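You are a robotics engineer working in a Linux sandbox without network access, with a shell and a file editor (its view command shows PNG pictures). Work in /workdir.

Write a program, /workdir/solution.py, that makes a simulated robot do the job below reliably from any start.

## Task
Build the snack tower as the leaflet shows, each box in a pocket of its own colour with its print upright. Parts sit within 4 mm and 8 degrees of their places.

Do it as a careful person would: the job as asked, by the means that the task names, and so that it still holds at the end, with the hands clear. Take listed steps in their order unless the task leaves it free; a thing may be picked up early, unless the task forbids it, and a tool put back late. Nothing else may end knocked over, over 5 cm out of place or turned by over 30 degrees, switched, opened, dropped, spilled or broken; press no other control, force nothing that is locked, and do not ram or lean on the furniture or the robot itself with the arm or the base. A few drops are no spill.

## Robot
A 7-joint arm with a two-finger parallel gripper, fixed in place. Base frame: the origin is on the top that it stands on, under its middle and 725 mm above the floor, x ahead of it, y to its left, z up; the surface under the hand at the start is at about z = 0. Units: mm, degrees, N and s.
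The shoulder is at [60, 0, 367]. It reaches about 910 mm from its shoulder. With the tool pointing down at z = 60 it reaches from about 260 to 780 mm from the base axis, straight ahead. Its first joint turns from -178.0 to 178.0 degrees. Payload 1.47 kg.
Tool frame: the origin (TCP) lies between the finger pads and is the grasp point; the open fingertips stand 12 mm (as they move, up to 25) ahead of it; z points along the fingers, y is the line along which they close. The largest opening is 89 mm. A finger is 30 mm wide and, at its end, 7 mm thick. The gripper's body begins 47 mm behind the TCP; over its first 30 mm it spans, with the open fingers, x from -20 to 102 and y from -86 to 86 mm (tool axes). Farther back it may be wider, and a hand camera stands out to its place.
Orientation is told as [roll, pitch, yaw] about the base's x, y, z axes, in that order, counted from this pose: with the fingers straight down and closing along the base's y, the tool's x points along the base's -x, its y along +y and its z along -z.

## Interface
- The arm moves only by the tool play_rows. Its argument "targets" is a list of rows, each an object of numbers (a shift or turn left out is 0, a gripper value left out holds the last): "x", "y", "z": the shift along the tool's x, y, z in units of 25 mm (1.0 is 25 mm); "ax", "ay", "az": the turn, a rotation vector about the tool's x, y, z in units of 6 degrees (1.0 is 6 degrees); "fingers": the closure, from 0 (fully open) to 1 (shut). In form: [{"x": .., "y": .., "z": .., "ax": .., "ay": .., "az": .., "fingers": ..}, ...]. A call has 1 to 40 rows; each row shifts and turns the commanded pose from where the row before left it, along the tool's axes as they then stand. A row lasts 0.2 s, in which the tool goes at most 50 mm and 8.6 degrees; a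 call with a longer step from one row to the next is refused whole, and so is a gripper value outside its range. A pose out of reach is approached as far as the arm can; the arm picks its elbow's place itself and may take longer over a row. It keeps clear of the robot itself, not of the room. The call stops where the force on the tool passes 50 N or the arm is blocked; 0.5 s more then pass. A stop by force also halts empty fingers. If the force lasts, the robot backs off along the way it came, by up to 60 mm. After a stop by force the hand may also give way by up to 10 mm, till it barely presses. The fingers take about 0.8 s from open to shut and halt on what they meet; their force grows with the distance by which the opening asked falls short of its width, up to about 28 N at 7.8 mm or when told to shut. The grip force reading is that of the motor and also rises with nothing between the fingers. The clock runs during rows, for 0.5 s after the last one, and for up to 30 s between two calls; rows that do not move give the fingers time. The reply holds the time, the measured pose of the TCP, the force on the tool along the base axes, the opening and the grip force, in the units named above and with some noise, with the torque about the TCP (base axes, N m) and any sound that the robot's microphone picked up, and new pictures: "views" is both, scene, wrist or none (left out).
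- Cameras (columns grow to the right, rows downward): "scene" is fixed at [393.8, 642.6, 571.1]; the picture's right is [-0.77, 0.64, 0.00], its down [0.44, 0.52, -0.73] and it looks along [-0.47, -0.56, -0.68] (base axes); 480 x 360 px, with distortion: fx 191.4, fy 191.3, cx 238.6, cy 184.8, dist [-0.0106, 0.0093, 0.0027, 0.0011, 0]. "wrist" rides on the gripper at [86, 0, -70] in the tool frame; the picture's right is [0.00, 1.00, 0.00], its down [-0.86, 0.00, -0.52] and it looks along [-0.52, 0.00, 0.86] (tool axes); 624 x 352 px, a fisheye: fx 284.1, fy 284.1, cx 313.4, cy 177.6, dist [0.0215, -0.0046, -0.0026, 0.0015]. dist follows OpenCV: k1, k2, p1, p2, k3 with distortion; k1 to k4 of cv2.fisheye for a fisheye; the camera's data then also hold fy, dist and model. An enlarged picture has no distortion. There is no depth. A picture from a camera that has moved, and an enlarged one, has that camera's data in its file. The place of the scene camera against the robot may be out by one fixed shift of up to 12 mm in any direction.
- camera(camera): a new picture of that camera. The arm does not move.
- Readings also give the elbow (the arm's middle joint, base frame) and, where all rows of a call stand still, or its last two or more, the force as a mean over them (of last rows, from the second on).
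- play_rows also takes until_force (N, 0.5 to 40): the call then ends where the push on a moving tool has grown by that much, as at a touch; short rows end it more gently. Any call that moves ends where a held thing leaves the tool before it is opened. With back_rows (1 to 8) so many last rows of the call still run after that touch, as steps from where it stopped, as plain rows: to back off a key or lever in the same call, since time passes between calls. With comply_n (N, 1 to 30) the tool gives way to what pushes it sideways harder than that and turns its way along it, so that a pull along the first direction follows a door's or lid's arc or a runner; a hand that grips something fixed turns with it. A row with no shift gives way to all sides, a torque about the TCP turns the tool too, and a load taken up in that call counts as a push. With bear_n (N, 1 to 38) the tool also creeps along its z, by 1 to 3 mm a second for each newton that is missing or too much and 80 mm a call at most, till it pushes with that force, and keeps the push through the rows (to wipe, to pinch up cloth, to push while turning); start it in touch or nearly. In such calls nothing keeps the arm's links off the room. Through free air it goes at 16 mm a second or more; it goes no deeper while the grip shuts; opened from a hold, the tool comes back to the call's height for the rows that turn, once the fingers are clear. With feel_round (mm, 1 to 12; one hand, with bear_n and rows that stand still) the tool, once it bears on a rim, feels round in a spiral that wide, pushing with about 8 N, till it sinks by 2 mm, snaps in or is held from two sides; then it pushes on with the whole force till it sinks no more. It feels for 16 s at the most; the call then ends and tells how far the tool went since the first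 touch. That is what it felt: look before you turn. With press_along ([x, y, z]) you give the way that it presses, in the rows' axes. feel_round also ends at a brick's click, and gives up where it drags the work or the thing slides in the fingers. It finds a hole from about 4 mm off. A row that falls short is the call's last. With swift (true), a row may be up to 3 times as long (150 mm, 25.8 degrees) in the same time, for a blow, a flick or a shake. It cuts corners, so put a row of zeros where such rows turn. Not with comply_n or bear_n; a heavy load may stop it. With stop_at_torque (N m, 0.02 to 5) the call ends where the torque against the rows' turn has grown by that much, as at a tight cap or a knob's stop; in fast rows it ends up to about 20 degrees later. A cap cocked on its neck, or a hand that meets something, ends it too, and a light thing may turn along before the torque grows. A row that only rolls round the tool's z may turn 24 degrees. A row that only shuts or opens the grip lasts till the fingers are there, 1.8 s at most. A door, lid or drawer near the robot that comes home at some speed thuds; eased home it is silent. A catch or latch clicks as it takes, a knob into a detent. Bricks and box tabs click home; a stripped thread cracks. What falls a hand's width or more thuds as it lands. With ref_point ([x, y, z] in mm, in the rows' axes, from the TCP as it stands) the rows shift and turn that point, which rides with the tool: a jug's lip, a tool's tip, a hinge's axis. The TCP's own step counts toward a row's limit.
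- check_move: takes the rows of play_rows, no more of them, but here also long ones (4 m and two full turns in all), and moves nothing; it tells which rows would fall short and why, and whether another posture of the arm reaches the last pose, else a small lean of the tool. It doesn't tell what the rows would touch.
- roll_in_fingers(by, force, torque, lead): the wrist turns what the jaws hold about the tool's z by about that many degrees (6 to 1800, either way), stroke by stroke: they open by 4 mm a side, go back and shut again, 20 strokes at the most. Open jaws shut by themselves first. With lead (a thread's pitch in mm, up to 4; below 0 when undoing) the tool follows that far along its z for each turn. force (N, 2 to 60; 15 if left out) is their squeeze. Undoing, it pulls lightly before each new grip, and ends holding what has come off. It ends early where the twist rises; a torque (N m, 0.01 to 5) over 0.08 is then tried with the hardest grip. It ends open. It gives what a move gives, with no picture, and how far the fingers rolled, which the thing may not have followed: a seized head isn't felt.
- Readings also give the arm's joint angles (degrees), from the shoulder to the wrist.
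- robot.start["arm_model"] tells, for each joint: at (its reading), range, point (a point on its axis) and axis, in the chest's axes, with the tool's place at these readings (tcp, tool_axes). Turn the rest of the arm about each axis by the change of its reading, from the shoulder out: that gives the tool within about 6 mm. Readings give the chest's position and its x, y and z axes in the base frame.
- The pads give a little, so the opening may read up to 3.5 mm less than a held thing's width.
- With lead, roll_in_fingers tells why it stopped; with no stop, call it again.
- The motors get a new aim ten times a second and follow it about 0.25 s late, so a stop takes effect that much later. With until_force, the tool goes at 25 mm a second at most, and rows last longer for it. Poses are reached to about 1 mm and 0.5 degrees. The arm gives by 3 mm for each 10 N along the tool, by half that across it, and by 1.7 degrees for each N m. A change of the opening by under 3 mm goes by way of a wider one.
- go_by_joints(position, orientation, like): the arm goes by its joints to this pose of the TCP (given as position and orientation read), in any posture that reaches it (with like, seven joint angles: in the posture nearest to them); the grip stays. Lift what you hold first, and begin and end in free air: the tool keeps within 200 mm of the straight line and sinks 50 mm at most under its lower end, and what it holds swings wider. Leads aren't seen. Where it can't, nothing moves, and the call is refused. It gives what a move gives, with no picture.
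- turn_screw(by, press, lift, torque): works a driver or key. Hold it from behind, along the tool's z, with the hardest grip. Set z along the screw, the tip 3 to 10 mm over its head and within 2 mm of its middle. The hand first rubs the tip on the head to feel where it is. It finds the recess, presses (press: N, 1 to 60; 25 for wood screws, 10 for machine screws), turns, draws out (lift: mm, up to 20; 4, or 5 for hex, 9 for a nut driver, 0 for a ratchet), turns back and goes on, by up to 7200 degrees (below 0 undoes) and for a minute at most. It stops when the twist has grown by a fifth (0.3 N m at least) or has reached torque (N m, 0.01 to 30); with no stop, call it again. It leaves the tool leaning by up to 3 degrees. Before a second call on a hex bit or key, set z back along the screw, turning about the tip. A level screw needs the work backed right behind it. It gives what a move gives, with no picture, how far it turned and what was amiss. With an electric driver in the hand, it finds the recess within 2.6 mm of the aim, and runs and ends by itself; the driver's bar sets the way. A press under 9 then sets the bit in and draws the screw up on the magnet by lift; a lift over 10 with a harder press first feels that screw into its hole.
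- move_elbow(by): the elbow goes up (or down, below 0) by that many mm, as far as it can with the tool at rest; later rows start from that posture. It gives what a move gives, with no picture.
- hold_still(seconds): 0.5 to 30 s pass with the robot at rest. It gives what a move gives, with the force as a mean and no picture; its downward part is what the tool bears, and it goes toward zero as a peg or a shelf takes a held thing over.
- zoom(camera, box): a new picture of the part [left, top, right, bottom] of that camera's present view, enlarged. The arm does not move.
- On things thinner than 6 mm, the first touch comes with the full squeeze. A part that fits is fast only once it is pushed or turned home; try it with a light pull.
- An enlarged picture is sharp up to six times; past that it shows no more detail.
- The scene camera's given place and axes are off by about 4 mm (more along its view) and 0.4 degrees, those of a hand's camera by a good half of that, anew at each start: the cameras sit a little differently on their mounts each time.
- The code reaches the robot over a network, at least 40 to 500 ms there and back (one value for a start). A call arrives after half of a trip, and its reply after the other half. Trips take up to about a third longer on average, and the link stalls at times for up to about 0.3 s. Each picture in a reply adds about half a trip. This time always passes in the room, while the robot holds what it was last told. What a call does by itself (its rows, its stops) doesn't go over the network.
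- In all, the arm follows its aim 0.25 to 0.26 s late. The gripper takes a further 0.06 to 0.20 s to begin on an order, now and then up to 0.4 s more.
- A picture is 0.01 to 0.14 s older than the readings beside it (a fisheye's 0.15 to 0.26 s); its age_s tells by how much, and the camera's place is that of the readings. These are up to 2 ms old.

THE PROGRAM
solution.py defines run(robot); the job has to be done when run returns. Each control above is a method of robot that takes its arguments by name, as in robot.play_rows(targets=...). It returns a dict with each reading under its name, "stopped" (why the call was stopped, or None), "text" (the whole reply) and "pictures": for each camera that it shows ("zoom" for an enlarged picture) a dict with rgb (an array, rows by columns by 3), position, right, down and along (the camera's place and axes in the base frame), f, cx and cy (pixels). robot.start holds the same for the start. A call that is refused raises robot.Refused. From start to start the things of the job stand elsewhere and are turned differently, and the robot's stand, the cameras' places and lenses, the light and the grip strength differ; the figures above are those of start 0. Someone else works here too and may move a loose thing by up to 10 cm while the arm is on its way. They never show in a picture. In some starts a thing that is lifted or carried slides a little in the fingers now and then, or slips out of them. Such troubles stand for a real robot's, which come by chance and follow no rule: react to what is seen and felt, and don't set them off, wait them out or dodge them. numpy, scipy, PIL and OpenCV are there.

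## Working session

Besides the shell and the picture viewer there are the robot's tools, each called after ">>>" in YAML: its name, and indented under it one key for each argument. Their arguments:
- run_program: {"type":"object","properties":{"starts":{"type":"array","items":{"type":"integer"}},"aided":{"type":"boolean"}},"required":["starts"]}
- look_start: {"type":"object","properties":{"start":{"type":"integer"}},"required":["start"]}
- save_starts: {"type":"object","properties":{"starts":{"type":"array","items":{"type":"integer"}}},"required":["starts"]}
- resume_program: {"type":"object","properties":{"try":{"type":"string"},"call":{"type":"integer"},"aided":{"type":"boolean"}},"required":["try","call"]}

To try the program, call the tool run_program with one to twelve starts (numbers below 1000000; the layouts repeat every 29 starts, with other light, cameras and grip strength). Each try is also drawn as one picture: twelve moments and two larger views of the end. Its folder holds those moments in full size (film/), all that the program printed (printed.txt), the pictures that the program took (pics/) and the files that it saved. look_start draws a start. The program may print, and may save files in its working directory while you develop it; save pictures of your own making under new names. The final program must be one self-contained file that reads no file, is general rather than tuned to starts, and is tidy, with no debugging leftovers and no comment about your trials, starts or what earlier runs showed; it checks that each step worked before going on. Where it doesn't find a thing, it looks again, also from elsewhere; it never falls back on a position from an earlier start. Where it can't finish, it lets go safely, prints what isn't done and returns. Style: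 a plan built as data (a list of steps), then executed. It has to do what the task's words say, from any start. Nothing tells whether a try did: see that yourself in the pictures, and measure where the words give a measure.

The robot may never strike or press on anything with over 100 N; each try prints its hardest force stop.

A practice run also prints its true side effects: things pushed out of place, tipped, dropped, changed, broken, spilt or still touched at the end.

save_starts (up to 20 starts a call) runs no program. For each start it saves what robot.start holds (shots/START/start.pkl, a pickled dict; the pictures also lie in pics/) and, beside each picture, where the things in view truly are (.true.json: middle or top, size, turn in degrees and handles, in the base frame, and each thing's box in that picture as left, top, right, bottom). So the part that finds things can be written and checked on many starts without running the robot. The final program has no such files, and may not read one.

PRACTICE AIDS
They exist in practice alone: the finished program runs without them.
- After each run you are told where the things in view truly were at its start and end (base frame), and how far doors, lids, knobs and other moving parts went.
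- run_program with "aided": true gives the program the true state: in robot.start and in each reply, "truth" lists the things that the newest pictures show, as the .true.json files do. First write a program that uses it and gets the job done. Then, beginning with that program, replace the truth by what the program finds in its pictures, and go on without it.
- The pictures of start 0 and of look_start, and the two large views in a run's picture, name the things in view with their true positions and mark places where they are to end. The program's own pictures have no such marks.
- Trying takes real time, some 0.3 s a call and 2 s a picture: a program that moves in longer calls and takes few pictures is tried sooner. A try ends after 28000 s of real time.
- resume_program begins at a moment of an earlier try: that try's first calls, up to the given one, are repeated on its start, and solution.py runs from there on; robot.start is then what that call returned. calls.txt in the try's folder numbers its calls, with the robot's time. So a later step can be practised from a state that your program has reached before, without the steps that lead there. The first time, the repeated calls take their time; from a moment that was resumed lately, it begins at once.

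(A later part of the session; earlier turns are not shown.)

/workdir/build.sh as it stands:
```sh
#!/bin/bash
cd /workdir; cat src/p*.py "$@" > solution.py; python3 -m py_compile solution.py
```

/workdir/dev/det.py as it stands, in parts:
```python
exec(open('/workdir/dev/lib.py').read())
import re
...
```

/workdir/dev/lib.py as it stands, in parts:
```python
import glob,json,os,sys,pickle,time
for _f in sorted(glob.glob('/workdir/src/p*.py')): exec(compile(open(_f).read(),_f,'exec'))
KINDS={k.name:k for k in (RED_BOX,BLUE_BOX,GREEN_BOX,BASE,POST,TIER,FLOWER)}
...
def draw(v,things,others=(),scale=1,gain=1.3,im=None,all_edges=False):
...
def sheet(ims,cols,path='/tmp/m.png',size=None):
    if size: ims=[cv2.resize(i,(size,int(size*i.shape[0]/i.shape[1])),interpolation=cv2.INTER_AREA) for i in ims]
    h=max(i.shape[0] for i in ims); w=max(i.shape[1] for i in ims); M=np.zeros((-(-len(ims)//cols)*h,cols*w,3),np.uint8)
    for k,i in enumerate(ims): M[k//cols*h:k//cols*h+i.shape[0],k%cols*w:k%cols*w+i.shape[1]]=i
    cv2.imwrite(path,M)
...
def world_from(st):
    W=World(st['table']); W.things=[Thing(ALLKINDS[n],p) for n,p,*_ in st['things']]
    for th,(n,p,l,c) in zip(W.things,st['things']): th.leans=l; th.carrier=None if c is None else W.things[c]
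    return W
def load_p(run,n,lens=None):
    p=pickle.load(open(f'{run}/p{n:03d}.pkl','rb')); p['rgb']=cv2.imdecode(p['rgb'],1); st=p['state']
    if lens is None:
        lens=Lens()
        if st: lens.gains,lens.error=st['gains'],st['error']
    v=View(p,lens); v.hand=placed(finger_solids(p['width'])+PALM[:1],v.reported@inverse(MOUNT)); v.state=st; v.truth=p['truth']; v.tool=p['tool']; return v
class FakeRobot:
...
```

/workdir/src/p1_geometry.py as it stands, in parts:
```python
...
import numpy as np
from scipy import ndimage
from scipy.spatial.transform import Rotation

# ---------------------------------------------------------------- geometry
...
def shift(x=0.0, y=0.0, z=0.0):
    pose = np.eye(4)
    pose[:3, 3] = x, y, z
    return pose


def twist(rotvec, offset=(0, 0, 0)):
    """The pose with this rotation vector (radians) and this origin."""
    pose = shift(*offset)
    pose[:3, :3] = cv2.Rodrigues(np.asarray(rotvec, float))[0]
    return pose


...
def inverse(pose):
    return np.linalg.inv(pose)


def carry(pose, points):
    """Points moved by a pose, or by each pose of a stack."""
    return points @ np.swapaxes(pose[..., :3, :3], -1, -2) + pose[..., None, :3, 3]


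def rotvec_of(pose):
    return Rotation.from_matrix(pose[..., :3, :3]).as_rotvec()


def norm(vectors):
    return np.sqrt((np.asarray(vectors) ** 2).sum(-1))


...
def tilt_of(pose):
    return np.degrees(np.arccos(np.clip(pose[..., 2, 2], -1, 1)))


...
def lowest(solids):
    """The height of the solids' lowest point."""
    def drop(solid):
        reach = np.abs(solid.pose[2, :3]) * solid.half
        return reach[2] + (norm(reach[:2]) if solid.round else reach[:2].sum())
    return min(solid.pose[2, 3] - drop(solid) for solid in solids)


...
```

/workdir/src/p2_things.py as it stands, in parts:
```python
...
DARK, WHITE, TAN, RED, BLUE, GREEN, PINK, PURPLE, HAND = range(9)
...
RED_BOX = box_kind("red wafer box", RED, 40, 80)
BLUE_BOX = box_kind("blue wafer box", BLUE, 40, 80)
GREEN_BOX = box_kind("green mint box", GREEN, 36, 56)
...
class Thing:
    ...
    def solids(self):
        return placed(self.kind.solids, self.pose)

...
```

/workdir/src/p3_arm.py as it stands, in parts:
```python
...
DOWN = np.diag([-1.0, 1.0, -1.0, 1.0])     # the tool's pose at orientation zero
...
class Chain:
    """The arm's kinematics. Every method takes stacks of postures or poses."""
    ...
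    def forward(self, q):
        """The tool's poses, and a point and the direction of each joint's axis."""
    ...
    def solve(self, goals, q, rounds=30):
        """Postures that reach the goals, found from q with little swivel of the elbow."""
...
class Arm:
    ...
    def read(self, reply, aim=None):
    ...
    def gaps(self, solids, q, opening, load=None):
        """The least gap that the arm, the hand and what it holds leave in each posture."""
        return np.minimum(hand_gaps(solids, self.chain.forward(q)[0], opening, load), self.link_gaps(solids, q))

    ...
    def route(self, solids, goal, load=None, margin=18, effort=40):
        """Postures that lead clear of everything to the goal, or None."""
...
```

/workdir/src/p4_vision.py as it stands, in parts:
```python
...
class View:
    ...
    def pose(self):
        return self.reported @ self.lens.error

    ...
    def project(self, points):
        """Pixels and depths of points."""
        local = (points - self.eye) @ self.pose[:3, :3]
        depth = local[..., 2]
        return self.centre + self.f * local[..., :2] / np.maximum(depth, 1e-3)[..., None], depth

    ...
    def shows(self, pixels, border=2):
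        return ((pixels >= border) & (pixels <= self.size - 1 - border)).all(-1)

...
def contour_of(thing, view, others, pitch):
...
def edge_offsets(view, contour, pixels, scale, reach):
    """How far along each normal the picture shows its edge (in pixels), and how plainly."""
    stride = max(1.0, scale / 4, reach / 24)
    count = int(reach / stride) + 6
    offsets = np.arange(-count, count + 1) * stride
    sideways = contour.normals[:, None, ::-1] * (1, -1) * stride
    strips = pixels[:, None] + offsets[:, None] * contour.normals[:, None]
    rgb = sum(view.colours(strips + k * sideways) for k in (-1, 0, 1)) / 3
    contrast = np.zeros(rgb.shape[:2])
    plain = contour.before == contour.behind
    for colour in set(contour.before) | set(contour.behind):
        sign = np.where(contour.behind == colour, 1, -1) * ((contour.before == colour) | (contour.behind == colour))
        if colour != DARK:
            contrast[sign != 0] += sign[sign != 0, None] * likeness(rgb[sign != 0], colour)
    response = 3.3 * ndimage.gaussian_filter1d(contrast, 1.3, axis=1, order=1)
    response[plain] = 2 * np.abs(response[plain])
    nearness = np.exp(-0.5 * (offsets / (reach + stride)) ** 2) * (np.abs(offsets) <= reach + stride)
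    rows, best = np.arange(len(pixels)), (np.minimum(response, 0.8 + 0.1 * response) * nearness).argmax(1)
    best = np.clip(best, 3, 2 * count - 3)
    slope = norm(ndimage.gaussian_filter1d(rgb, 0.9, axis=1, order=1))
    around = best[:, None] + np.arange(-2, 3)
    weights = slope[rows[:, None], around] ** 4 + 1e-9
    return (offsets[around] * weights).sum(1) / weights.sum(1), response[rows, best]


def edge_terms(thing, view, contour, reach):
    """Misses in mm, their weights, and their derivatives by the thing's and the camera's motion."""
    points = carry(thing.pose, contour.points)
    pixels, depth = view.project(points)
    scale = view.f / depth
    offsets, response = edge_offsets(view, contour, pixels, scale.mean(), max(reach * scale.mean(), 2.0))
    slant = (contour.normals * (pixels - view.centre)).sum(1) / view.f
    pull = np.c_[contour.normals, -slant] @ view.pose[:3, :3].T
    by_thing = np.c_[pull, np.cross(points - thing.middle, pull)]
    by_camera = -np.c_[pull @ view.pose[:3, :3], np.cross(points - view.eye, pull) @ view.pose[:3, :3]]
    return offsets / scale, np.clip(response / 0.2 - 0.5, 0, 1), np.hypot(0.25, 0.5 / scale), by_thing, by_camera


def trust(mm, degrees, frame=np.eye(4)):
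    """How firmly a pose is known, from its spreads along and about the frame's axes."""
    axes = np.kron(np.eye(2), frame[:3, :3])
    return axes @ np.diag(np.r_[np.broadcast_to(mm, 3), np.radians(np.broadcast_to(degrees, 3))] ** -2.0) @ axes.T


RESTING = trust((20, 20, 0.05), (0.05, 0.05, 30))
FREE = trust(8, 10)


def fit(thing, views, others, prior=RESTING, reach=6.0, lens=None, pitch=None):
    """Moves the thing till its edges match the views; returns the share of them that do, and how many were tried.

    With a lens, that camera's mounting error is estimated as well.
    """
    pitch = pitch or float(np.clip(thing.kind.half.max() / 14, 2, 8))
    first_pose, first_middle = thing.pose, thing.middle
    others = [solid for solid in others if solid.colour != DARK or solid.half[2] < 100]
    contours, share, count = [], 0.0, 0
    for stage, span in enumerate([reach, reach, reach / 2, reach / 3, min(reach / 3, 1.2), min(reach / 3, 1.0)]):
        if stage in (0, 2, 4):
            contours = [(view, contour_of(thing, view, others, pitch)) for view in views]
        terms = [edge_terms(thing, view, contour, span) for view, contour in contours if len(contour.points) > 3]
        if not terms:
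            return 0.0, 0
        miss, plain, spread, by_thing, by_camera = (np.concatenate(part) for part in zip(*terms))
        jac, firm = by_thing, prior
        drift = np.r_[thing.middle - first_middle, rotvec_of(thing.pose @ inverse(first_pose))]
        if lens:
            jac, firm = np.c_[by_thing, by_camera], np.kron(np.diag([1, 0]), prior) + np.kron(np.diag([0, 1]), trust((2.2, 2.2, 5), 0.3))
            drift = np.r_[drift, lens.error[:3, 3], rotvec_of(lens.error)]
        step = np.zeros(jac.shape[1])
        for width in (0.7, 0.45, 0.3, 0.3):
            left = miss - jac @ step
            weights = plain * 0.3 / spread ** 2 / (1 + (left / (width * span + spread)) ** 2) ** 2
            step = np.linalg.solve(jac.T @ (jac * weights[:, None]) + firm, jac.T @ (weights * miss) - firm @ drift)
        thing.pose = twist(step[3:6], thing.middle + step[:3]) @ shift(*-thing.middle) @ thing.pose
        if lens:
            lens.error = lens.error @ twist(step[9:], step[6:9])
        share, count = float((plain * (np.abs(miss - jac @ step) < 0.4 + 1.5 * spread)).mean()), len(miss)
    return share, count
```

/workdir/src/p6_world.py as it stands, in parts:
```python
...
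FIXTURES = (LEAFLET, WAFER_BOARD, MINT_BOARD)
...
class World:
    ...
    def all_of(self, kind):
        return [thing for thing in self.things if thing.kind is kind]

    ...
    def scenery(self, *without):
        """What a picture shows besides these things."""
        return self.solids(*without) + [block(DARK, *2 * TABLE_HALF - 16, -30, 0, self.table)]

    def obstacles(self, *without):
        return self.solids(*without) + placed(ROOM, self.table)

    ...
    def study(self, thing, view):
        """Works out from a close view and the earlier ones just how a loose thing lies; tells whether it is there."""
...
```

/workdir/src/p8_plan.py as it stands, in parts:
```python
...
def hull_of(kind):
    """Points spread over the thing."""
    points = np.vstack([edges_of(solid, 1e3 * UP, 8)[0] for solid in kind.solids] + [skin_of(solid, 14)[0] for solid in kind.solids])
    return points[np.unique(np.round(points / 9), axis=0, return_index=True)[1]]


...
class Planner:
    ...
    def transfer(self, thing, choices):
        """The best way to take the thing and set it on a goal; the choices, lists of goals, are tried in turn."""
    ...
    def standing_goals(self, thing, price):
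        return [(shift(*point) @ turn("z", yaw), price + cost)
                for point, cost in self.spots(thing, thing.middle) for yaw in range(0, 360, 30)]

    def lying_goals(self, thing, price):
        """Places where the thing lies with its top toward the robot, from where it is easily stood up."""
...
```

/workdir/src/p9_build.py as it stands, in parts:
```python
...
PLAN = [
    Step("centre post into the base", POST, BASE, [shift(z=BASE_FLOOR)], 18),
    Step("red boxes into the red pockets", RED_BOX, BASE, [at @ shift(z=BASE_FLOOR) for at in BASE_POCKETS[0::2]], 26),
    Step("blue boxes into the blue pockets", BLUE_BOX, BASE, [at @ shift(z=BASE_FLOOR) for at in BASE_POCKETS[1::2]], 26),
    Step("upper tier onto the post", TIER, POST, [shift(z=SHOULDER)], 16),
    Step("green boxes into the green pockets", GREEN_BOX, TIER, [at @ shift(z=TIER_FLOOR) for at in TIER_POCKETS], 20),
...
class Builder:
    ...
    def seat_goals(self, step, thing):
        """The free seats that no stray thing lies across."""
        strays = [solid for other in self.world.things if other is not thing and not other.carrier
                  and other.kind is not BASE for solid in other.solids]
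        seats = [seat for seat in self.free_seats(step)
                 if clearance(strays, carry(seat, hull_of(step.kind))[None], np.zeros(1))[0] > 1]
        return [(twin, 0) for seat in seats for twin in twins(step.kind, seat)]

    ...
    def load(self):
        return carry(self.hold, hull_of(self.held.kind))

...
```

View /tmp/m.png

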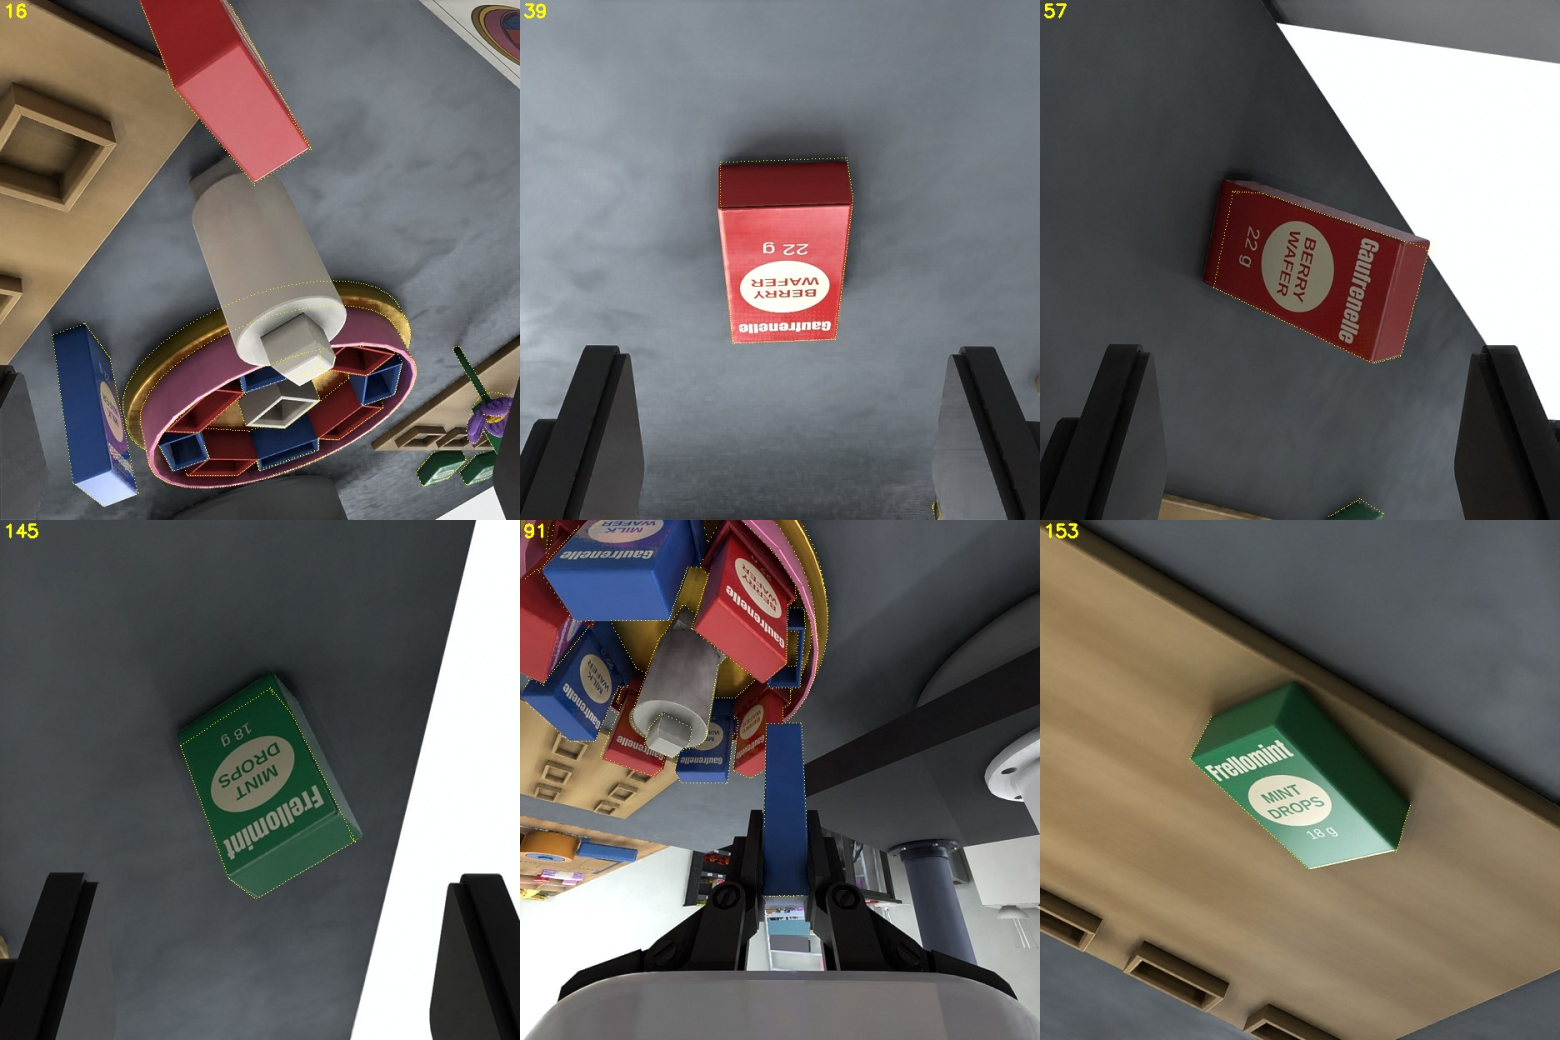

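```bash
cd /workdir; cat > /tmp/a.py <<'E'
exec(open('/workdir/dev/lib.py').read())
ims=[]
for run,n,name in (('runs/009_start12',199,GREEN_BOX),):
    v=load_p(run,n); W=world_from(v.state)
    th=min(W.all_of(name),key=lambda t:norm(t.middle-(412,-172,17)))
    ims.append(draw(v,[th],W.solids(th)))
    c=contour_of(th,v,W.scenery(th),2); miss,plain,spread,_,_=edge_terms(th,v,c,1.2)
    print(np.c_[miss,plain,spread][::3].T)
# refusal
v=load_p('runs/009_start0',77); W=world_from(v.state); B=Builder(FakeRobot(0)); B.world=W; B.planner=P=Planner(B.arm,W)
th=min(W.all_of(BLUE_BOX),key=lambda t:norm(t.middle-(466,150,9)))
print('q',np.degrees(v.state['q']))
m=P.transfer(th,[B.seat_goals(PLAN[2],th),P.standing_goals(th,5),P.lying_goals(th,10)])
print(m.cost,np.degrees(m.to_take),np.degrees(m.to_set))
q,ok=B.arm.chain.solve((shift(z=35)@th.pose@m.grasp)[None],m.to_take[None]); B.arm.q=q[0]; B.arm.opening=m.width; print(np.degrees(q))
r=B.arm.route(W.obstacles(th),m.to_set,carry(inverse(m.grasp),hull_of(th.kind))); print(np.degrees(r))
a=q[0]
for b in r:
    path=a+np.linspace(0,1,9)[:,None]*(b-a); F=B.arm.chain.forward(path)[0]; print(np.c_[F[:,:3,3],180-tilt_of(F),B.arm.gaps(W.obstacles(th),path,40)]); a=b
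print(np.degrees(B.arm.chain.low),np.degrees(B.arm.chain.high))
sheet(ims,1)
E
OMP_NUM_THREADS=1 python3 /tmp/a.py; grep -n -A3 -B6 '^3[78][0-9] 53[3-6]' runs/009_start0/calls.txt | head -30
```

```text
[[-2.28 -2.33 -2.38 -4.16 -4.41 -3.7  -0.9  -0.9  -0.8   0.92  0.8   0.89 -1.77 -1.97 -1.05 -1.63  1.35]
 [ 0.    0.    0.    0.    0.    0.    1.    1.    1.    1.    1.    1.    0.    0.    1.    0.    0.  ]
 [ 0.41  0.41  0.41  0.41  0.41  0.41  0.35  0.35  0.35  0.35  0.35  0.35  0.36  0.35  0.35  0.36  0.35]]
q [ 46.   35.1  -0.5 122.9 -55.8  54.3 153.7]
10.050871861335086 [ 45.48  35.1    0.02 122.85 -56.13  54.66 153.86] [ 34.55  45.41  -0.15  97.   -37.84  71.51 -32.08]
[[ 40.83  34.18  -0.15 124.85 -60.52  52.52 153.8 ]]
[[ 34.55  45.41  -0.15  97.   -37.84  71.51 -32.08]]
[[455.73 168.12  65.19  45.01  37.35]
 [468.74 167.18  69.27  45.62  36.  ]
 [480.39 166.06  73.14  46.04  35.96]
 [490.75 164.92  76.77  46.27  38.6 ]
 [499.88 163.87  80.15  46.33  40.  ]
 [507.85 163.03  83.27  46.21  40.  ]
 [514.77 162.51  86.14  45.94  40.  ]
 [520.72 162.4   88.77  45.53  40.  ]
 [525.79 162.77  91.21  45.    40.  ]]
[-175. -116. -175.   -3. -175.  -95. -175.] [175. 118. 175. 181. 175. 178. 175.]
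```

View /tmp/m.png

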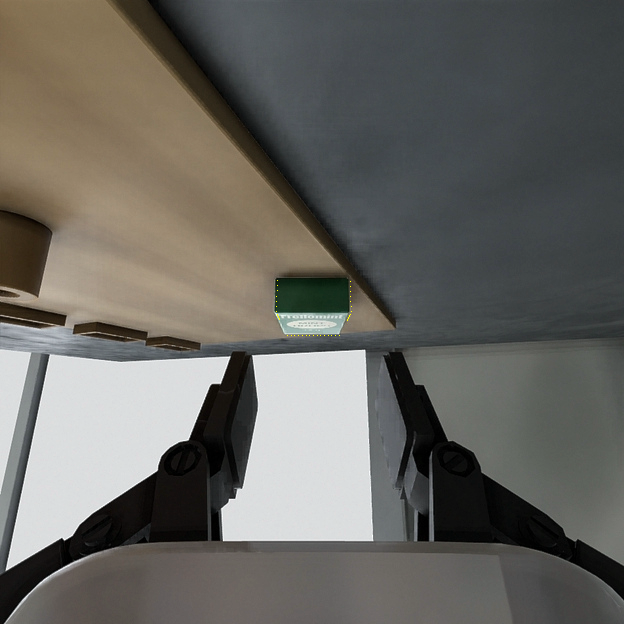

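```bash
cd /workdir; awk '$2>525 && $2<538' runs/009_start0/calls.txt; cat > dev/exp1.py <<'E'

def run(robot):
    print(robot.start.keys(), robot.start['joint angles'], robot.start['position'], robot.start['width'])
    import pickle
    s0 = pickle.load(open('/workdir/shots/0/start.pkl','rb')) if 'arm_model' not in robot.start else robot.start
    chain = Chain(s0)
    def go(qd, tag):
        P = chain.forward(np.radians([qd]))[0][0]
        o = Rotation.from_matrix((P @ DOWN)[:3, :3]).as_euler("xyz", degrees=True)
        try:
            r = robot.go_by_joints(position=P[:3,3].tolist(), orientation=o.tolist(), like=list(map(float,qd)))
            print(tag, 'ok', r['joint angles'], r['position'], r['clock'], r['stopped']); return True
        except robot.Refused as e:
            print(tag, 'REFUSED', e); return False
    a = np.array(robot.start['joint angles']); b = np.array([34.55, 45.41, -0.15, 97., -37.84, 71.51, -32.08])
    if go(b, 'direct'): go(a, 'back')
    for share in (0.9, 0.75, 0.5, 0.25):
        if go(a + share * (b - a), f'share {share}'):
            if go(b, 'rest'): go(a, 'back whole') or (go(a + share * (b - a), 'back1'), go(a, 'back2'))
            else: go(a, 'back')
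            break
    up = np.array([0,-12,0,-6,0,6,0])
    go(a + up, 'up'); go(b + up, 'direct up')
E
./build.sh dev/exp1.py
```

```text
360 526.4 s go_by_joints
361 527.0 s zoom
362 527.9 s play_rows
363 528.7 s play_rows
364 529.5 s play_rows
365 532.4 s play_rows
366 533.6 s play_rows
367 534.6 s play_rows
368 536.0 s play_rows
```

>>> resume_program:
  try: "009_start0"
  call: 367

```text
start 0: the program ran to its end; ended at 540 s after 7 calls; force stops 0; side effects: none; picture: runs/010_start0/film.png
truly, at the start (base frame, mm): tower base middle [321.0, -197.0, 19.0], turned -65.0 degrees; centre post middle [577.0, 66.0, 50.0], turned -50.0 degrees; red wafer box middle [253.0, 309.0, 20.0], turned 69.0 degrees; blue wafer box middle [486.0, 109.0, 40.0], turned 35.0 degrees; red wafer box middle [316.0, -14.0, 48.0], turned 134.0 degrees; blue wafer box middle [570.0, 225.0, 40.0], turned -110.0 degrees; red wafer box middle [135.0, -289.0, 40.0], turned 66.0 degrees; blue wafer box middle [453.0, 211.0, 40.0], turned -92.0 degrees; red wafer box middle [323.0, 58.0, 48.0], turned -162.0 degrees; blue wafer box middle [209.0, 144.0, 48.0], turned -45.0 degrees; green mint box middle [150.0, -579.0, 9.0], turned 39.0 degrees; green mint box middle [262.0, -495.0, 36.0], turned -15.0 degrees; green mint box middle [74.0, -558.0, 28.0], turned -125.0 degrees; green mint box middle [434.0, -421.0, 36.0], turned 88.0 degrees; upper tier middle [372.0, -530.0, 37.0], turned -97.0 degrees; flower topper middle [289.0, -710.0, 35.0], turned -88.0 degrees
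truly, at the end (base frame, mm): tower base middle [322.0, -195.0, 19.0], turned -65.0 degrees; centre post middle [322.0, -195.0, 62.0], turned -155.0 degrees; red wafer box middle [294.0, -134.0, 52.0], turned 25.0 degrees; blue wafer box middle [426.0, 109.0, 40.0], turned 29.0 degrees; red wafer box middle [390.0, -179.0, 52.0], turned 115.0 degrees; blue wafer box middle [378.0, -212.0, 55.0], turned 160.0 degrees; red wafer box middle [260.0, -223.0, 52.0], turned 114.0 degrees; blue wafer box middle [298.0, -258.0, 52.0], turned 160.0 degrees; red wafer box middle [351.0, -257.0, 52.0], turned -158.0 degrees; blue wafer box middle [74.0, -414.0, 40.0], turned -91.0 degrees; green mint box middle [150.0, -579.0, 9.0], turned 39.0 degrees; green mint box middle [262.0, -495.0, 36.0], turned -15.0 degrees; green mint box middle [74.0, -558.0, 28.0], turned -125.0 degrees; green mint box middle [434.0, -421.0, 36.0], turned 88.0 degrees; upper tier middle [372.0, -530.0, 37.0], turned -97.0 degrees; flower topper middle [289.0, -710.0, 35.0], turned -88.0 degrees
dict_keys(['stopped', 'text', 'clock', 'position', 'orientation', 'force', 'wrist_torque', 'width', 'gripper_force', 'joint angles', 'elbow', "joints allow a turn about the tool's z of", 'chest position', 'chest axes', 'pictures', 'arm_model']) [44.9, 35.0, -4.5, 124.9, -58.6, 50.4, 152.8] [455.1, 166.9, 60.5] 28.2
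direct ok [34.2, 45.5, 0.3, 96.9, -38.2, 71.8, -32.0] [525.6, 162.2, 90.8] 520.6 None
back ok [46.4, 35.2, -6.0, 124.8, -57.7, 50.0, 152.3] [455.0, 166.7, 60.1] 525.0 None
share 0.9 ok [35.0, 44.2, 0.0, 100.0, -40.3, 69.4, -13.1] [521.7, 162.2, 88.6] 529.0 None
rest ok [34.1, 45.2, 0.3, 97.3, -38.1, 71.4, -32.2] [525.7, 162.3, 91.2] 530.2 None
back whole ok [46.8, 34.9, -6.5, 125.3, -57.9, 49.4, 152.2] [454.5, 166.1, 60.6] 534.6 None
up ok [45.1, 23.0, -4.7, 118.8, -58.5, 56.4, 152.9] [527.7, 211.1, 190.1] 535.8 None
direct up ok [34.4, 33.4, 0.2, 91.1, -38.2, 77.6, -31.8] [580.2, 189.6, 234.9] 540.3 None
```

```bash
cd /workdir; cat > /tmp/a.py <<'E'
exec(open('/workdir/dev/lib.py').read())
# true centre in tool frame for each in-hand view
for run in ('runs/009_start0','runs/009_start12'):
    out=[]
    for f in sorted(glob.glob(run+'/p[0-9]*.pkl')):
        p=pickle.load(open(f,'rb')); st=p['state']
        if not st or st['held'] is None: continue
        name=st['things'][st['held']][0]; k=KINDS[name]; mid=(st['hold']@shift(z=k.half[2]))[:3,3]
        T=[t for t in p['truth'] if t['name']==name]
        if not T: continue
        t=min(T,key=lambda t:norm(np.array(t['centre'])-carry(p['tool'],mid[None])[0]))
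        out.append(f"{f[-7:-4]} {name[:3]} {np.round(carry(inverse(p['tool']),np.array([t['centre']]))[0]-mid,1)} t{t['tilt']}")
    print(run,' | '.join(out))
v=load_p('runs/009_start12',44); W=world_from(v.state); B=Builder(FakeRobot(12)); B.world=W; B.planner=P=Planner(B.arm,W)
th=min(W.all_of(RED_BOX),key=lambda t:norm(t.middle-(40,472,9))); print(th.pose)
for goals in (B.seat_goals(PLAN[1],th),P.standing_goals(th,5),P.lying_goals(th,10)):
    m=P.transfer(th,[goals]); print(m and (m.cost,m.goal[:3,3],m.grasp[:3,3]))
v=load_p('runs/009_start12',68); print([p for n,p,*_ in v.state['things'] if norm(p[:3,3]-(40,472,9))<60])
E
OMP_NUM_THREADS=1 python3 /tmp/a.py
```

```text
runs/009_start0 018 cen [-0.9 -0.2  0.7] t0 | 019 cen [-1.1  0.6  1.1] t0 | 023 red [-0.6 -0.9  0.3] t0 | 024 red [ 1.  -0.3 -1.8] t1 | 028 red [ 0.4  0.1 -0.3] t0 | 029 red [ 0.7 -0.7 -0.4] t3 | 033 red [ 1.7 -0.6 -0.6] t1 | 034 red [-0.6  0.2  0.2] t0 | 038 red [-1.5 -0.1  2.9] t0 | 039 red [-0.9  1.  -0.3] t0 | 042 red [ 0.5  0.7 -0.6] t0 | 043 red [-0.2  0.4  0. ] t1 | 047 blu [-0.3 -0.7  0.2] t1 | 048 blu [0.7 0.2 0.7] t0 | 052 blu [ 1.  -1.3 -0.3] t0 | 053 blu [ 1.6  1.1 -3.3] t5 | 054 blu [ 0.5  0.4 -2. ] t5 | 055 blu [ 0.   0.5 -1.5] t3 | 056 blu [ 0.1  0.6 -2.6] t4 | 057 blu [-0.4 -0.5 -1.3] t3 | 058 blu [ 2.1 -0.5 -3.4] t5 | 059 blu [5.7 0.2 4.2] t5 | 060 blu [-0.3 -0.3 -0.4] t1 | 063 blu [-0.5 -0.3  0.6] t1 | 064 blu [-0.1  0.3  0.2] t1 | 065 blu [ 0.6 -0.1  1.3] t1 | 066 blu [-0.4 -0.1 -0.1] t1 | 067 blu [ 0.2 -0.5  0.8] t1 | 068 blu [-0.6 -0.7  0.4] t1 | 069 blu [-0.4 -0.4 -0.2] t1
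runs/009_start12 022 cen [-0.4 -0.5  0.8] t0 | 023 cen [-1.4 -0.7  0.4] t0 | 027 red [ 0.2  0.5 -0.5] t1 | 028 red [-0.1 -0.   0. ] t1 | 032 red [ 0.1 -0.2  0.2] t0 | 033 red [-0.8 -0.5  0.8] t2 | 037 red [0.7 0.  4.5] t90 | 038 red [-0.3 -0.3 -0.1] t92 | 042 red [ 1.5  0.3 -0.4] t90 | 043 red [ 0.  -0.8 -1.2] t90 | 051 red [0.7 1.  0.4] t90 | 052 red [ 0.2 -1.7 -0.8] t91 | 055 red [-0.6 -0.2  0.1] t0 | 056 red [ 1.6  0.2 -1.1] t1 | 065 red [-0.5 -0.1 -0.2] t0 | 066 red [-0.6 -0.3  0.5] t1 | 070 red [ 0.3  0.8 -0.2] t1 | 071 red [-0.8 -0.7  0.5] t1 | 072 red [ 0.1 -1.4  0.8] t1 | 076 blu [-0.4 -0.1 -0.1] t0 | 077 blu [-1.1 -0.2 -1.6] t1 | 081 blu [0.4 0.6 0.1] t0 | 082 blu [-0.6 -0.4 -0.4] t1 | 086 blu [ 0.6 -1.3 -0.4] t0 | 087 blu [-1.2 -0.4 -0.1] t1 | 091 blu [ 0.8 -0.2 -0.9] t0 | 092 blu [ 1.2 -0.5 -3.9] t6 | 093 blu [ 1.8 -0.3 -3.6] t6 | 096 blu [-0.  -0.6  0.1] t0 | 097 blu [ 0.9 -0.1 -4.2] t6 | 098 blu [ 2.3 -0.  -5.2] t6 | 106 blu [-0.1  0.  -0.7] t0 | 107 blu [ 1.2 -0.1 -2.4] t5 | 108 blu [ 1.  -0.7 -4.2] t5 | 111 blu [ 0.3  0.1 -0.9] t0 | 112 blu [ 1.1  0.6 -3.5] t5 | 113 blu [ 1.9 -0.4 -3.5] t5 | 116 blu [ 1.3 -0.1  2.5] t1 | 117 blu [-1.8  0.7  0.3] t1 | 118 blu [-1.2  0.1  0.9] t1 | 122 upp [-0.7  0.4  0.8] t1 | 123 upp [-1.2 -0.   0.8] t1 | 127 gre [ 0.2 -0.6  0.1] t1 | 128 gre [0.6 1.1 0.1] t1 | 132 gre [-0.5 -0.1  0.5] t0 | 133 gre [ 0.3  1.2 -1. ] t2 | 137 gre [-0.5  0.3  2.1] t3 | 138 gre [ 2.2 -0.6 -2.2] t3 | 143 gre [ 0.4 -0.7 -0.4] t0 | 144 gre [ 0.2 -0.7 -1.9] t0
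[[  0.79   0.    -0.61  64.87]
 [ -0.61  -0.    -0.79 503.85]
 [ -0.     1.     0.     9.  ]
 [  0.     0.     0.     1.  ]]
(np.float64(5.5616769826697015), array([260.45, 250.15,  11.94]), array([ 0.  , 21.21, 61.21]))
(np.float64(11.689393197700202), array([-30.  , 368.12,   0.  ]), array([ 0.  , 23.17, 64.21]))
(np.float64(11.345442553983757), array([ 12.46, 501.68,   9.  ]), array([ 0.  , 23.99, 40.  ]))
[array([[ -0.94,  -0.  ,   0.33,  25.78],
       [  0.33,   0.  ,   0.94, 431.65],
       [ -0.  ,   1.  ,  -0.  ,   8.98],
       [  0.  ,   0.  ,   0.  ,   1.  ]])]
```

```bash
cd /workdir; cat > /tmp/a.py <<'E'
exec(open('/workdir/dev/lib.py').read())
v=load_p('runs/009_start12',44); W=world_from(v.state); B=Builder(FakeRobot(12)); B.world=W; B.planner=P=Planner(B.arm,W)
th=min(W.all_of(RED_BOX),key=lambda t:norm(t.middle-(40,472,9)))
W.study(th,v); print(th.pose)
ow=P.ways
def ways(q,kind,grasp,width,solids):
    r=ow(q,kind,grasp,width,solids); pose=B.arm.chain.forward(q[None])[0][0]
    print('   ways',pose[:3,3],round(180-tilt_of(pose)),np.degrees(q).round(),bool(r)); return r
P.ways=ways
m=P.transfer(th,[B.seat_goals(PLAN[1],th)]); print(m and (m.cost,m.goal[:3,3],m.grasp[:3,3]))
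E
OMP_NUM_THREADS=1 python3 /tmp/a.py | head -40
```

```text
[[  0.79  -0.    -0.61  64.61]
 [ -0.61   0.    -0.79 503.33]
 [  0.     1.     0.     9.  ]
 [  0.     0.     0.     1.  ]]
   ways [ 15.96 440.87  30.24] 45 [169.  69. -48. 118. 173.  -5. -79.] False
   ways [ 27.01 455.04  30.21] 45 [  71.   41.   33.  135. -121.   57.  155.] True
   ways [260.52 271.46  73.11] 45 [ 65.  36.   0. 118. -19.  69. -12.] True
(np.float64(5.56171552101201), array([260.45, 250.15,  11.94]), array([ 0.  , 21.21, 61.21]))
```

```bash
cd /workdir; cp -r src /tmp/src_old; python3 - <<'E'
def sub(p,a,b,n=1):
    p='src/'+p; s=open(p).read(); assert s.count(a)>=1,(p,a); open(p,'w').write(s.replace(a,b) if n==0 else s.replace(a,b,n))
sub('p1_geometry.py','from scipy import ndimage\n','from scipy import ndimage\nfrom scipy.linalg import block_diag\n')
sub('p4_vision.py','''    response[plain] = 2 * np.abs(response[plain])
''','''    response[plain] = 2 * np.abs(response[plain])
    any_edge = norm(ndimage.gaussian_filter1d(np.log(rgb + 6), 1.3, axis=1, order=1))     # glare washes colours out
    response = np.maximum(response, 0.28 * np.tanh(6 * any_edge))
''')
sub('p4_vision.py','''    """Misses in mm, their weights, and their derivatives by the thing's and the camera's motion."""''',
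'''    """Misses in mm, their weights, and their derivatives by the thing's motion, its outline's swelling and the camera's motion."""''')
sub('p4_vision.py','''    return offsets / scale, np.clip(response / 0.2 - 0.5, 0, 1), np.hypot(0.25, 0.5 / scale), by_thing, by_camera
''','''    outward = (contour.before != DARK).astype(float) - (contour.behind != DARK)
    return offsets / scale, np.clip(response / 0.2 - 0.5, 0, 1), np.hypot(0.25, 0.5 / scale), np.c_[by_thing, outward, by_camera]
''')
s=open('src/p4_vision.py').read()
a=s.index("        miss, plain, spread, by_thing, by_camera = ("); b=s.index("        share, count = float(")
s=s[:a]+'''        miss, plain, spread, jac = (np.concatenate(part) for part in zip(*terms))
        drift = np.r_[thing.middle - first_middle, rotvec_of(thing.pose @ inverse(first_pose)), 0]
        if lens:
            drift = np.r_[drift, lens.error[:3, 3], rotvec_of(lens.error)]
        jac, step, sunk = jac[:, :len(firm)], np.zeros(len(firm)), -lowest(thing.solids)
        for width in (0.7, 0.45, 0.3, 0.3):
            left = miss - jac @ step
            weights = plain * 0.3 / spread ** 2 / (1 + (left / (width * span + spread)) ** 2) ** 2
            stiffness, pull = jac.T @ (jac * weights[:, None]) + firm, jac.T @ (weights * miss) - firm @ drift
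            step = np.linalg.solve(stiffness, pull)
            if step[2] < sunk:     # the table holds it up
                stiffness[2, 2] += 100
                pull[2] += 100 * sunk
                step = np.linalg.solve(stiffness, pull)
        thing.pose = twist(step[3:6], thing.middle + step[:3]) @ shift(*-thing.middle) @ thing.pose
        if lens:
            lens.error = lens.error @ twist(step[10:], step[7:10])
'''+s[b:]
s=s.replace("    contours, share, count = [], 0.0, 0\n","    firm = block_diag(prior, SWELLING ** -2, *[trust((2.2, 2.2, 5), 0.3)] * bool(lens))\n    contours, share, count = [], 0.0, 0\n")
s=s.replace("FREE = trust(8, 10)\n","FREE = trust(8, 10)\nSWELLING = 0.3      # an outline may look about this much too wide or too narrow all round\n")
open('src/p4_vision.py','w').write(s)
E
cat > dev/regress.py <<'E'
# hold/track regression on saved views: regress.py run...
exec(open('/workdir/dev/lib.py').read())
import collections
R=collections.defaultdict(list); rnd=np.random.default_rng(0)
for run in sys.argv[1:]:
    prev=None
    for f in sorted(glob.glob(run+'/p[0-9]*.pkl')):
        n=int(f[-7:-4]); v=load_p(run,n); st=v.state
        if not st or n<16 or not v.truth: continue
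        W=world_from(st)
        if st['held'] is not None:
            th=W.things[st['held']]
            if prev is None: first=st['hold']
            prev=n; th.pose=v.tool@first
            T=[t for t in v.truth if t['name']==th.kind.name]
            if not T: continue
            t=min(T,key=lambda t:norm(np.array(t['centre'])-th.middle))
            for tag,sw in (('sw6',6),('sw2',2),('sw1',1)):
                tr=Thing(th.kind,th.pose); sh,c=fit(tr,[v],W.scenery(th),trust((4,.7,4),(1.5,sw,3),v.tool),reach=5)
                e=tr.middle-t['centre']; R['hold '+tag].append([norm(e[:2]),abs(e[2]),abs(tilt_of(tr.pose)-t['tilt']),sh])
            continue
        prev=None
        for th in W.things:
            if th.kind in FIXTURES: continue
            px,d=v.project(th.middle)
            if d<0 or d>300 or not v.shows(px,60): continue
            T=[t for t in v.truth if t['name']==th.kind.name and norm(np.array(t['centre'])-th.middle)<5]
            if not T: continue
            tr=Thing(th.kind,shift(*rnd.normal(0,1,2))@th.pose); sh,c=fit(tr,[v],W.scenery(th),trust((4,4,.05),(.05,.05,5)),reach=5)
            if c<25: continue
            key=th.kind.name.split()[-1]+(' seated' if th.carrier else '')
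            e=tr.middle-T[0]['centre']; R[key].append([norm(e[:2]),abs(e[2]),0,sh])
            a=rnd.uniform(0,6.3); tr=Thing(th.kind,shift(*rnd.uniform(12,40)*np.array([np.cos(a),np.sin(a)]))@th.pose); sh,c=fit(tr,[v],W.scenery(th),trust((4,4,.05),(.05,.05,5)),reach=5)
            if c>=25 and norm(tr.middle-T[0]['centre'])>5: R['NEG '+key].append([0,0,0,sh])
for k in sorted(R):
    a=np.array(R[k]); print(f"{k:18s} n={len(a):3d} rms",np.sqrt((a[:,:3]**2).mean(0)),'max',a[:,:3].max(0),'share 0/5/50/95/100',np.percentile(a[:,3],[0,5,50,95,100]))
E
export OMP_NUM_THREADS=1; (python3 dev/regress.py runs/009_start0 runs/009_start12 > /tmp/new.txt &  sed 's#/workdir/src#/tmp/src_old#' dev/lib.py > /tmp/lib_old.py; sed 's#/workdir/dev/lib.py#/tmp/lib_old.py#' dev/regress.py > /tmp/ro.py; python3 /tmp/ro.py runs/009_start0 runs/009_start12 > /tmp/old.txt; wait); cat /tmp/old.txt; echo; cat /tmp/new.txt
```

```text
NEG base           n= 20 rms [0. 0. 0.] max [0. 0. 0.] share 0/5/50/95/100 [0.06 0.06 0.11 0.24 0.57]
NEG box            n=165 rms [0. 0. 0.] max [0. 0. 0.] share 0/5/50/95/100 [0.   0.   0.08 0.55 0.7 ]
NEG box seated     n= 43 rms [0. 0. 0.] max [0. 0. 0.] share 0/5/50/95/100 [0.   0.   0.14 0.56 0.89]
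NEG post           n=  6 rms [0. 0. 0.] max [0. 0. 0.] share 0/5/50/95/100 [0.11 0.12 0.22 0.28 0.29]
NEG post seated    n= 15 rms [0. 0. 0.] max [0. 0. 0.] share 0/5/50/95/100 [0.07 0.13 0.22 0.35 0.45]
NEG tier           n=  4 rms [0. 0. 0.] max [0. 0. 0.] share 0/5/50/95/100 [0.06 0.07 0.11 0.18 0.19]
NEG tier seated    n=  2 rms [0. 0. 0.] max [0. 0. 0.] share 0/5/50/95/100 [0.2  0.2  0.2  0.21 0.21]
NEG topper         n= 18 rms [0. 0. 0.] max [0. 0. 0.] share 0/5/50/95/100 [0.04 0.04 0.1  0.14 0.15]
base               n= 22 rms [0.72 0.09 0.  ] max [1.48 0.19 0.  ] share 0/5/50/95/100 [0.74 0.84 0.91 0.95 0.97]
box                n=182 rms [1.2  0.36 0.  ] max [4.86 2.1  0.  ] share 0/5/50/95/100 [0.33 0.36 0.99 1.   1.  ]
box seated         n= 53 rms [2.69 0.95 0.  ] max [9.17 2.32 0.  ] share 0/5/50/95/100 [0.   0.36 0.79 1.   1.  ]
hold sw1           n= 80 rms [1.79 1.91 0.69] max [4.87 4.93 2.72] share 0/5/50/95/100 [0.75 0.81 0.98 1.   1.  ]
hold sw2           n= 80 rms [1.79 1.78 1.32] max [4.89 4.73 5.56] share 0/5/50/95/100 [0.73 0.81 0.98 1.   1.  ]
hold sw6           n= 80 rms [1.75 1.58 2.12] max [4.81 3.68 6.3 ] share 0/5/50/95/100 [0.73 0.81 0.98 1.   1.  ]
post               n=  7 rms [1.24 0.43 0.  ] max [1.98 1.13 0.  ] share 0/5/50/95/100 [0.74 0.76 0.89 0.94 0.94]
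post seated        n= 15 rms [2.54 0.56 0.  ] max [6.87 0.76 0.  ] share 0/5/50/95/100 [0.2  0.58 0.85 0.89 0.92]
tier               n=  5 rms [1.28 0.68 0.  ] max [1.66 0.89 0.  ] share 0/5/50/95/100 [0.88 0.88 0.92 0.96 0.96]
tier seated        n=  3 rms [0.75 0.81 0.  ] max [1.07 1.34 0.  ] share 0/5/50/95/100 [0.81 0.81 0.87 0.93 0.94]
topper             n= 21 rms [0.87 0.08 0.  ] max [1.62 0.08 0.  ] share 0/5/50/95/100 [0.76 0.82 0.87 0.9  0.91]

NEG base           n= 21 rms [0. 0. 0.] max [0. 0. 0.] share 0/5/50/95/100 [0.11 0.13 0.21 0.33 0.7 ]
NEG box            n=168 rms [0. 0. 0.] max [0. 0. 0.] share 0/5/50/95/100 [0.   0.02 0.2  0.63 0.81]
NEG box seated     n= 45 rms [0. 0. 0.] max [0. 0. 0.] share 0/5/50/95/100 [0.1  0.13 0.33 0.61 0.86]
NEG post           n=  6 rms [0. 0. 0.] max [0. 0. 0.] share 0/5/50/95/100 [0.14 0.15 0.21 0.29 0.3 ]
NEG post seated    n= 15 rms [0. 0. 0.] max [0. 0. 0.] share 0/5/50/95/100 [0.18 0.2  0.27 0.4  0.5 ]
NEG tier           n=  5 rms [0. 0. 0.] max [0. 0. 0.] share 0/5/50/95/100 [0.18 0.18 0.21 0.37 0.38]
NEG tier seated    n=  3 rms [0. 0. 0.] max [0. 0. 0.] share 0/5/50/95/100 [0.27 0.27 0.33 0.82 0.88]
NEG topper         n= 21 rms [0. 0. 0.] max [0. 0. 0.] share 0/5/50/95/100 [0.13 0.14 0.23 0.32 0.33]
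base               n= 22 rms [0.72 0.1  0.  ] max [1.5  0.19 0.  ] share 0/5/50/95/100 [0.76 0.86 0.92 0.96 0.97]
box                n=182 rms [1.11 0.29 0.  ] max [4.25 1.7  0.  ] share 0/5/50/95/100 [0.58 0.78 0.99 1.   1.  ]
box seated         n= 52 rms [2.55 0.95 0.  ] max [7.32 2.3  0.  ] share 0/5/50/95/100 [0.54 0.57 0.9  1.   1.  ]
hold sw1           n= 80 rms [2.39 2.25 0.69] max [6.98 6.64 2.75] share 0/5/50/95/100 [0.77 0.91 0.99 1.   1.  ]
hold sw2           n= 80 rms [2.32 2.19 0.97] max [7.06 6.49 5.04] share 0/5/50/95/100 [0.77 0.91 0.99 1.   1.  ]
hold sw6           n= 80 rms [2.34 2.11 1.71] max [7.17 6.37 5.81] share 0/5/50/95/100 [0.77 0.88 0.99 1.   1.  ]
post               n=  7 rms [1.18 0.43 0.  ] max [1.73 1.13 0.  ] share 0/5/50/95/100 [0.74 0.76 0.89 0.96 0.98]
post seated        n= 15 rms [1.72 0.57 0.  ] max [2.65 0.76 0.  ] share 0/5/50/95/100 [0.47 0.66 0.85 0.92 0.92]
tier               n=  5 rms [1.33 0.69 0.  ] max [1.74 0.89 0.  ] share 0/5/50/95/100 [0.91 0.91 0.94 0.96 0.96]
tier seated        n=  3 rms [1.62 0.81 0.  ] max [2.7  1.33 0.  ] share 0/5/50/95/100 [0.87 0.87 0.9  0.94 0.94]
topper             n= 21 rms [0.86 0.08 0.  ] max [1.65 0.08 0.  ] share 0/5/50/95/100 [0.77 0.83 0.88 0.91 0.94]
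```

```bash
cd /workdir; cat > /tmp/a.py <<'E'
exec(open('/workdir/dev/lib.py').read())
res=[]
for run in ('runs/009_start0','runs/009_start12'):
    prev=None
    for f in sorted(glob.glob(run+'/p[0-9]*.pkl')):
        n=int(f[-7:-4]); v=load_p(run,n); st=v.state
        if not st or n<16 or not v.truth: continue
        if st['held'] is None: prev=None; continue
        W=world_from(st); th=W.things[st['held']]
        if prev is None: first=st['hold']
        prev=n; th.pose=v.tool@first
        T=[t for t in v.truth if t['name']==th.kind.name]
        t=min(T,key=lambda t:norm(np.array(t['centre'])-th.middle))
        tr=Thing(th.kind,th.pose); sh,c=fit(tr,[v],W.scenery(th),trust((4,.7,4),(1.5,1,3),v.tool),reach=5)
        e=(tr.middle-t['centre'])@v.tool[:3,:3]; e0=(th.middle-t['centre'])@v.tool[:3,:3]
        res.append((norm(e),run,n,e,e0,v,tr,W.solids(th)))
res.sort(key=lambda r:-r[0]); ims=[]; seen=[]
for r in res[:26]: print(r[1][-3:],r[2],r[6].kind.name,r[3],r[4])
for r in res:
    if any(r[1]==a and abs(r[2]-b)<8 for a,b in seen): continue
    seen.append(r[1:3]); v=r[5]; im=draw(v,[r[6]],r[7],scale=3,gain=1.6); px=v.project(r[6].middle)[0]*3
    x,y=int(px[0]),int(px[1]); im=im[max(0,y-330):y+570,x-130:x+130].copy(); cv2.putText(im,str(r[2]),(4,20),0,.7,(0,255,255),2); ims.append(im)
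    if len(ims)==6: break
sheet(ims,6)
E
OMP_NUM_THREADS=1 python3 /tmp/a.py
```

```text
rt0 59 blue wafer box [ 2.21  0.28 -9.38] [-5.43  0.26 -6.13]
rt0 60 blue wafer box [ 2.6   0.05 -8.15] [-4.69  0.34 -6.45]
t12 97 blue wafer box [-1.53  0.22  6.76] [-0.12  0.4  -0.07]
t12 91 blue wafer box [-1.06  0.04  6.82] [-0.81  0.18  0.92]
t12 96 blue wafer box [-0.69  0.23  6.69] [ 0.03  0.61 -0.11]
t12 98 blue wafer box [-2.27  0.26  6.33] [-0.59  0.25  0.38]
t12 92 blue wafer box [-1.8   0.94  5.9 ] [-0.9   0.64  0.33]
t12 93 blue wafer box [-1.63  0.49  5.83] [-0.57  0.03 -0.07]
t12 118 blue wafer box [ 2.22  0.14 -5.41] [-1.87 -0.21 -3.07]
t12 116 blue wafer box [ 3.25 -0.07 -4.84] [-1.28  0.08 -2.48]
t12 111 blue wafer box [-1.26 -0.05  5.63] [-0.31 -0.08  0.86]
t12 112 blue wafer box [-1.56 -0.17  5.44] [-0.01 -0.64  0.76]
t12 113 blue wafer box [-1.1   0.57  5.32] [-0.02 -0.03  0.41]
t12 106 blue wafer box [-0.97 -0.13  5.35] [ 0.14 -0.01  0.67]
t12 107 blue wafer box [-1.52  0.77  5.07] [-0.07  0.21 -0.35]
t12 108 blue wafer box [-0.87  0.7   5.1 ] [0.69 0.18 0.21]
rt0 52 blue wafer box [-1.56  0.37  4.55] [-0.96  1.27  0.35]
rt0 56 blue wafer box [ 1.46 -0.35  3.38] [-0.53 -0.07  0.49]
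rt0 58 blue wafer box [1.04 0.55 3.35] [-1.2   0.86  0.66]
rt0 54 blue wafer box [ 1.13 -0.22  3.19] [-1.11  0.11  0.51]
rt0 55 blue wafer box [ 1.07 -0.46  3.15] [-0.7  -0.05  0.31]
rt0 57 blue wafer box [0.36 0.52 3.29] [-0.76  0.86  0.28]
rt0 53 blue wafer box [ 1.56 -0.6   2.72] [-0.46 -0.27  0.51]
t12 138 green mint box [-2.11  0.42  1.99] [ 1.02 -0.23 -1.29]
t12 137 green mint box [-2.26  0.57  0.9 ] [ 0.54 -0.28 -2.12]
t12 65 red wafer box [ 1.78  0.67 -1.49] [0.48 0.08 0.17]
```

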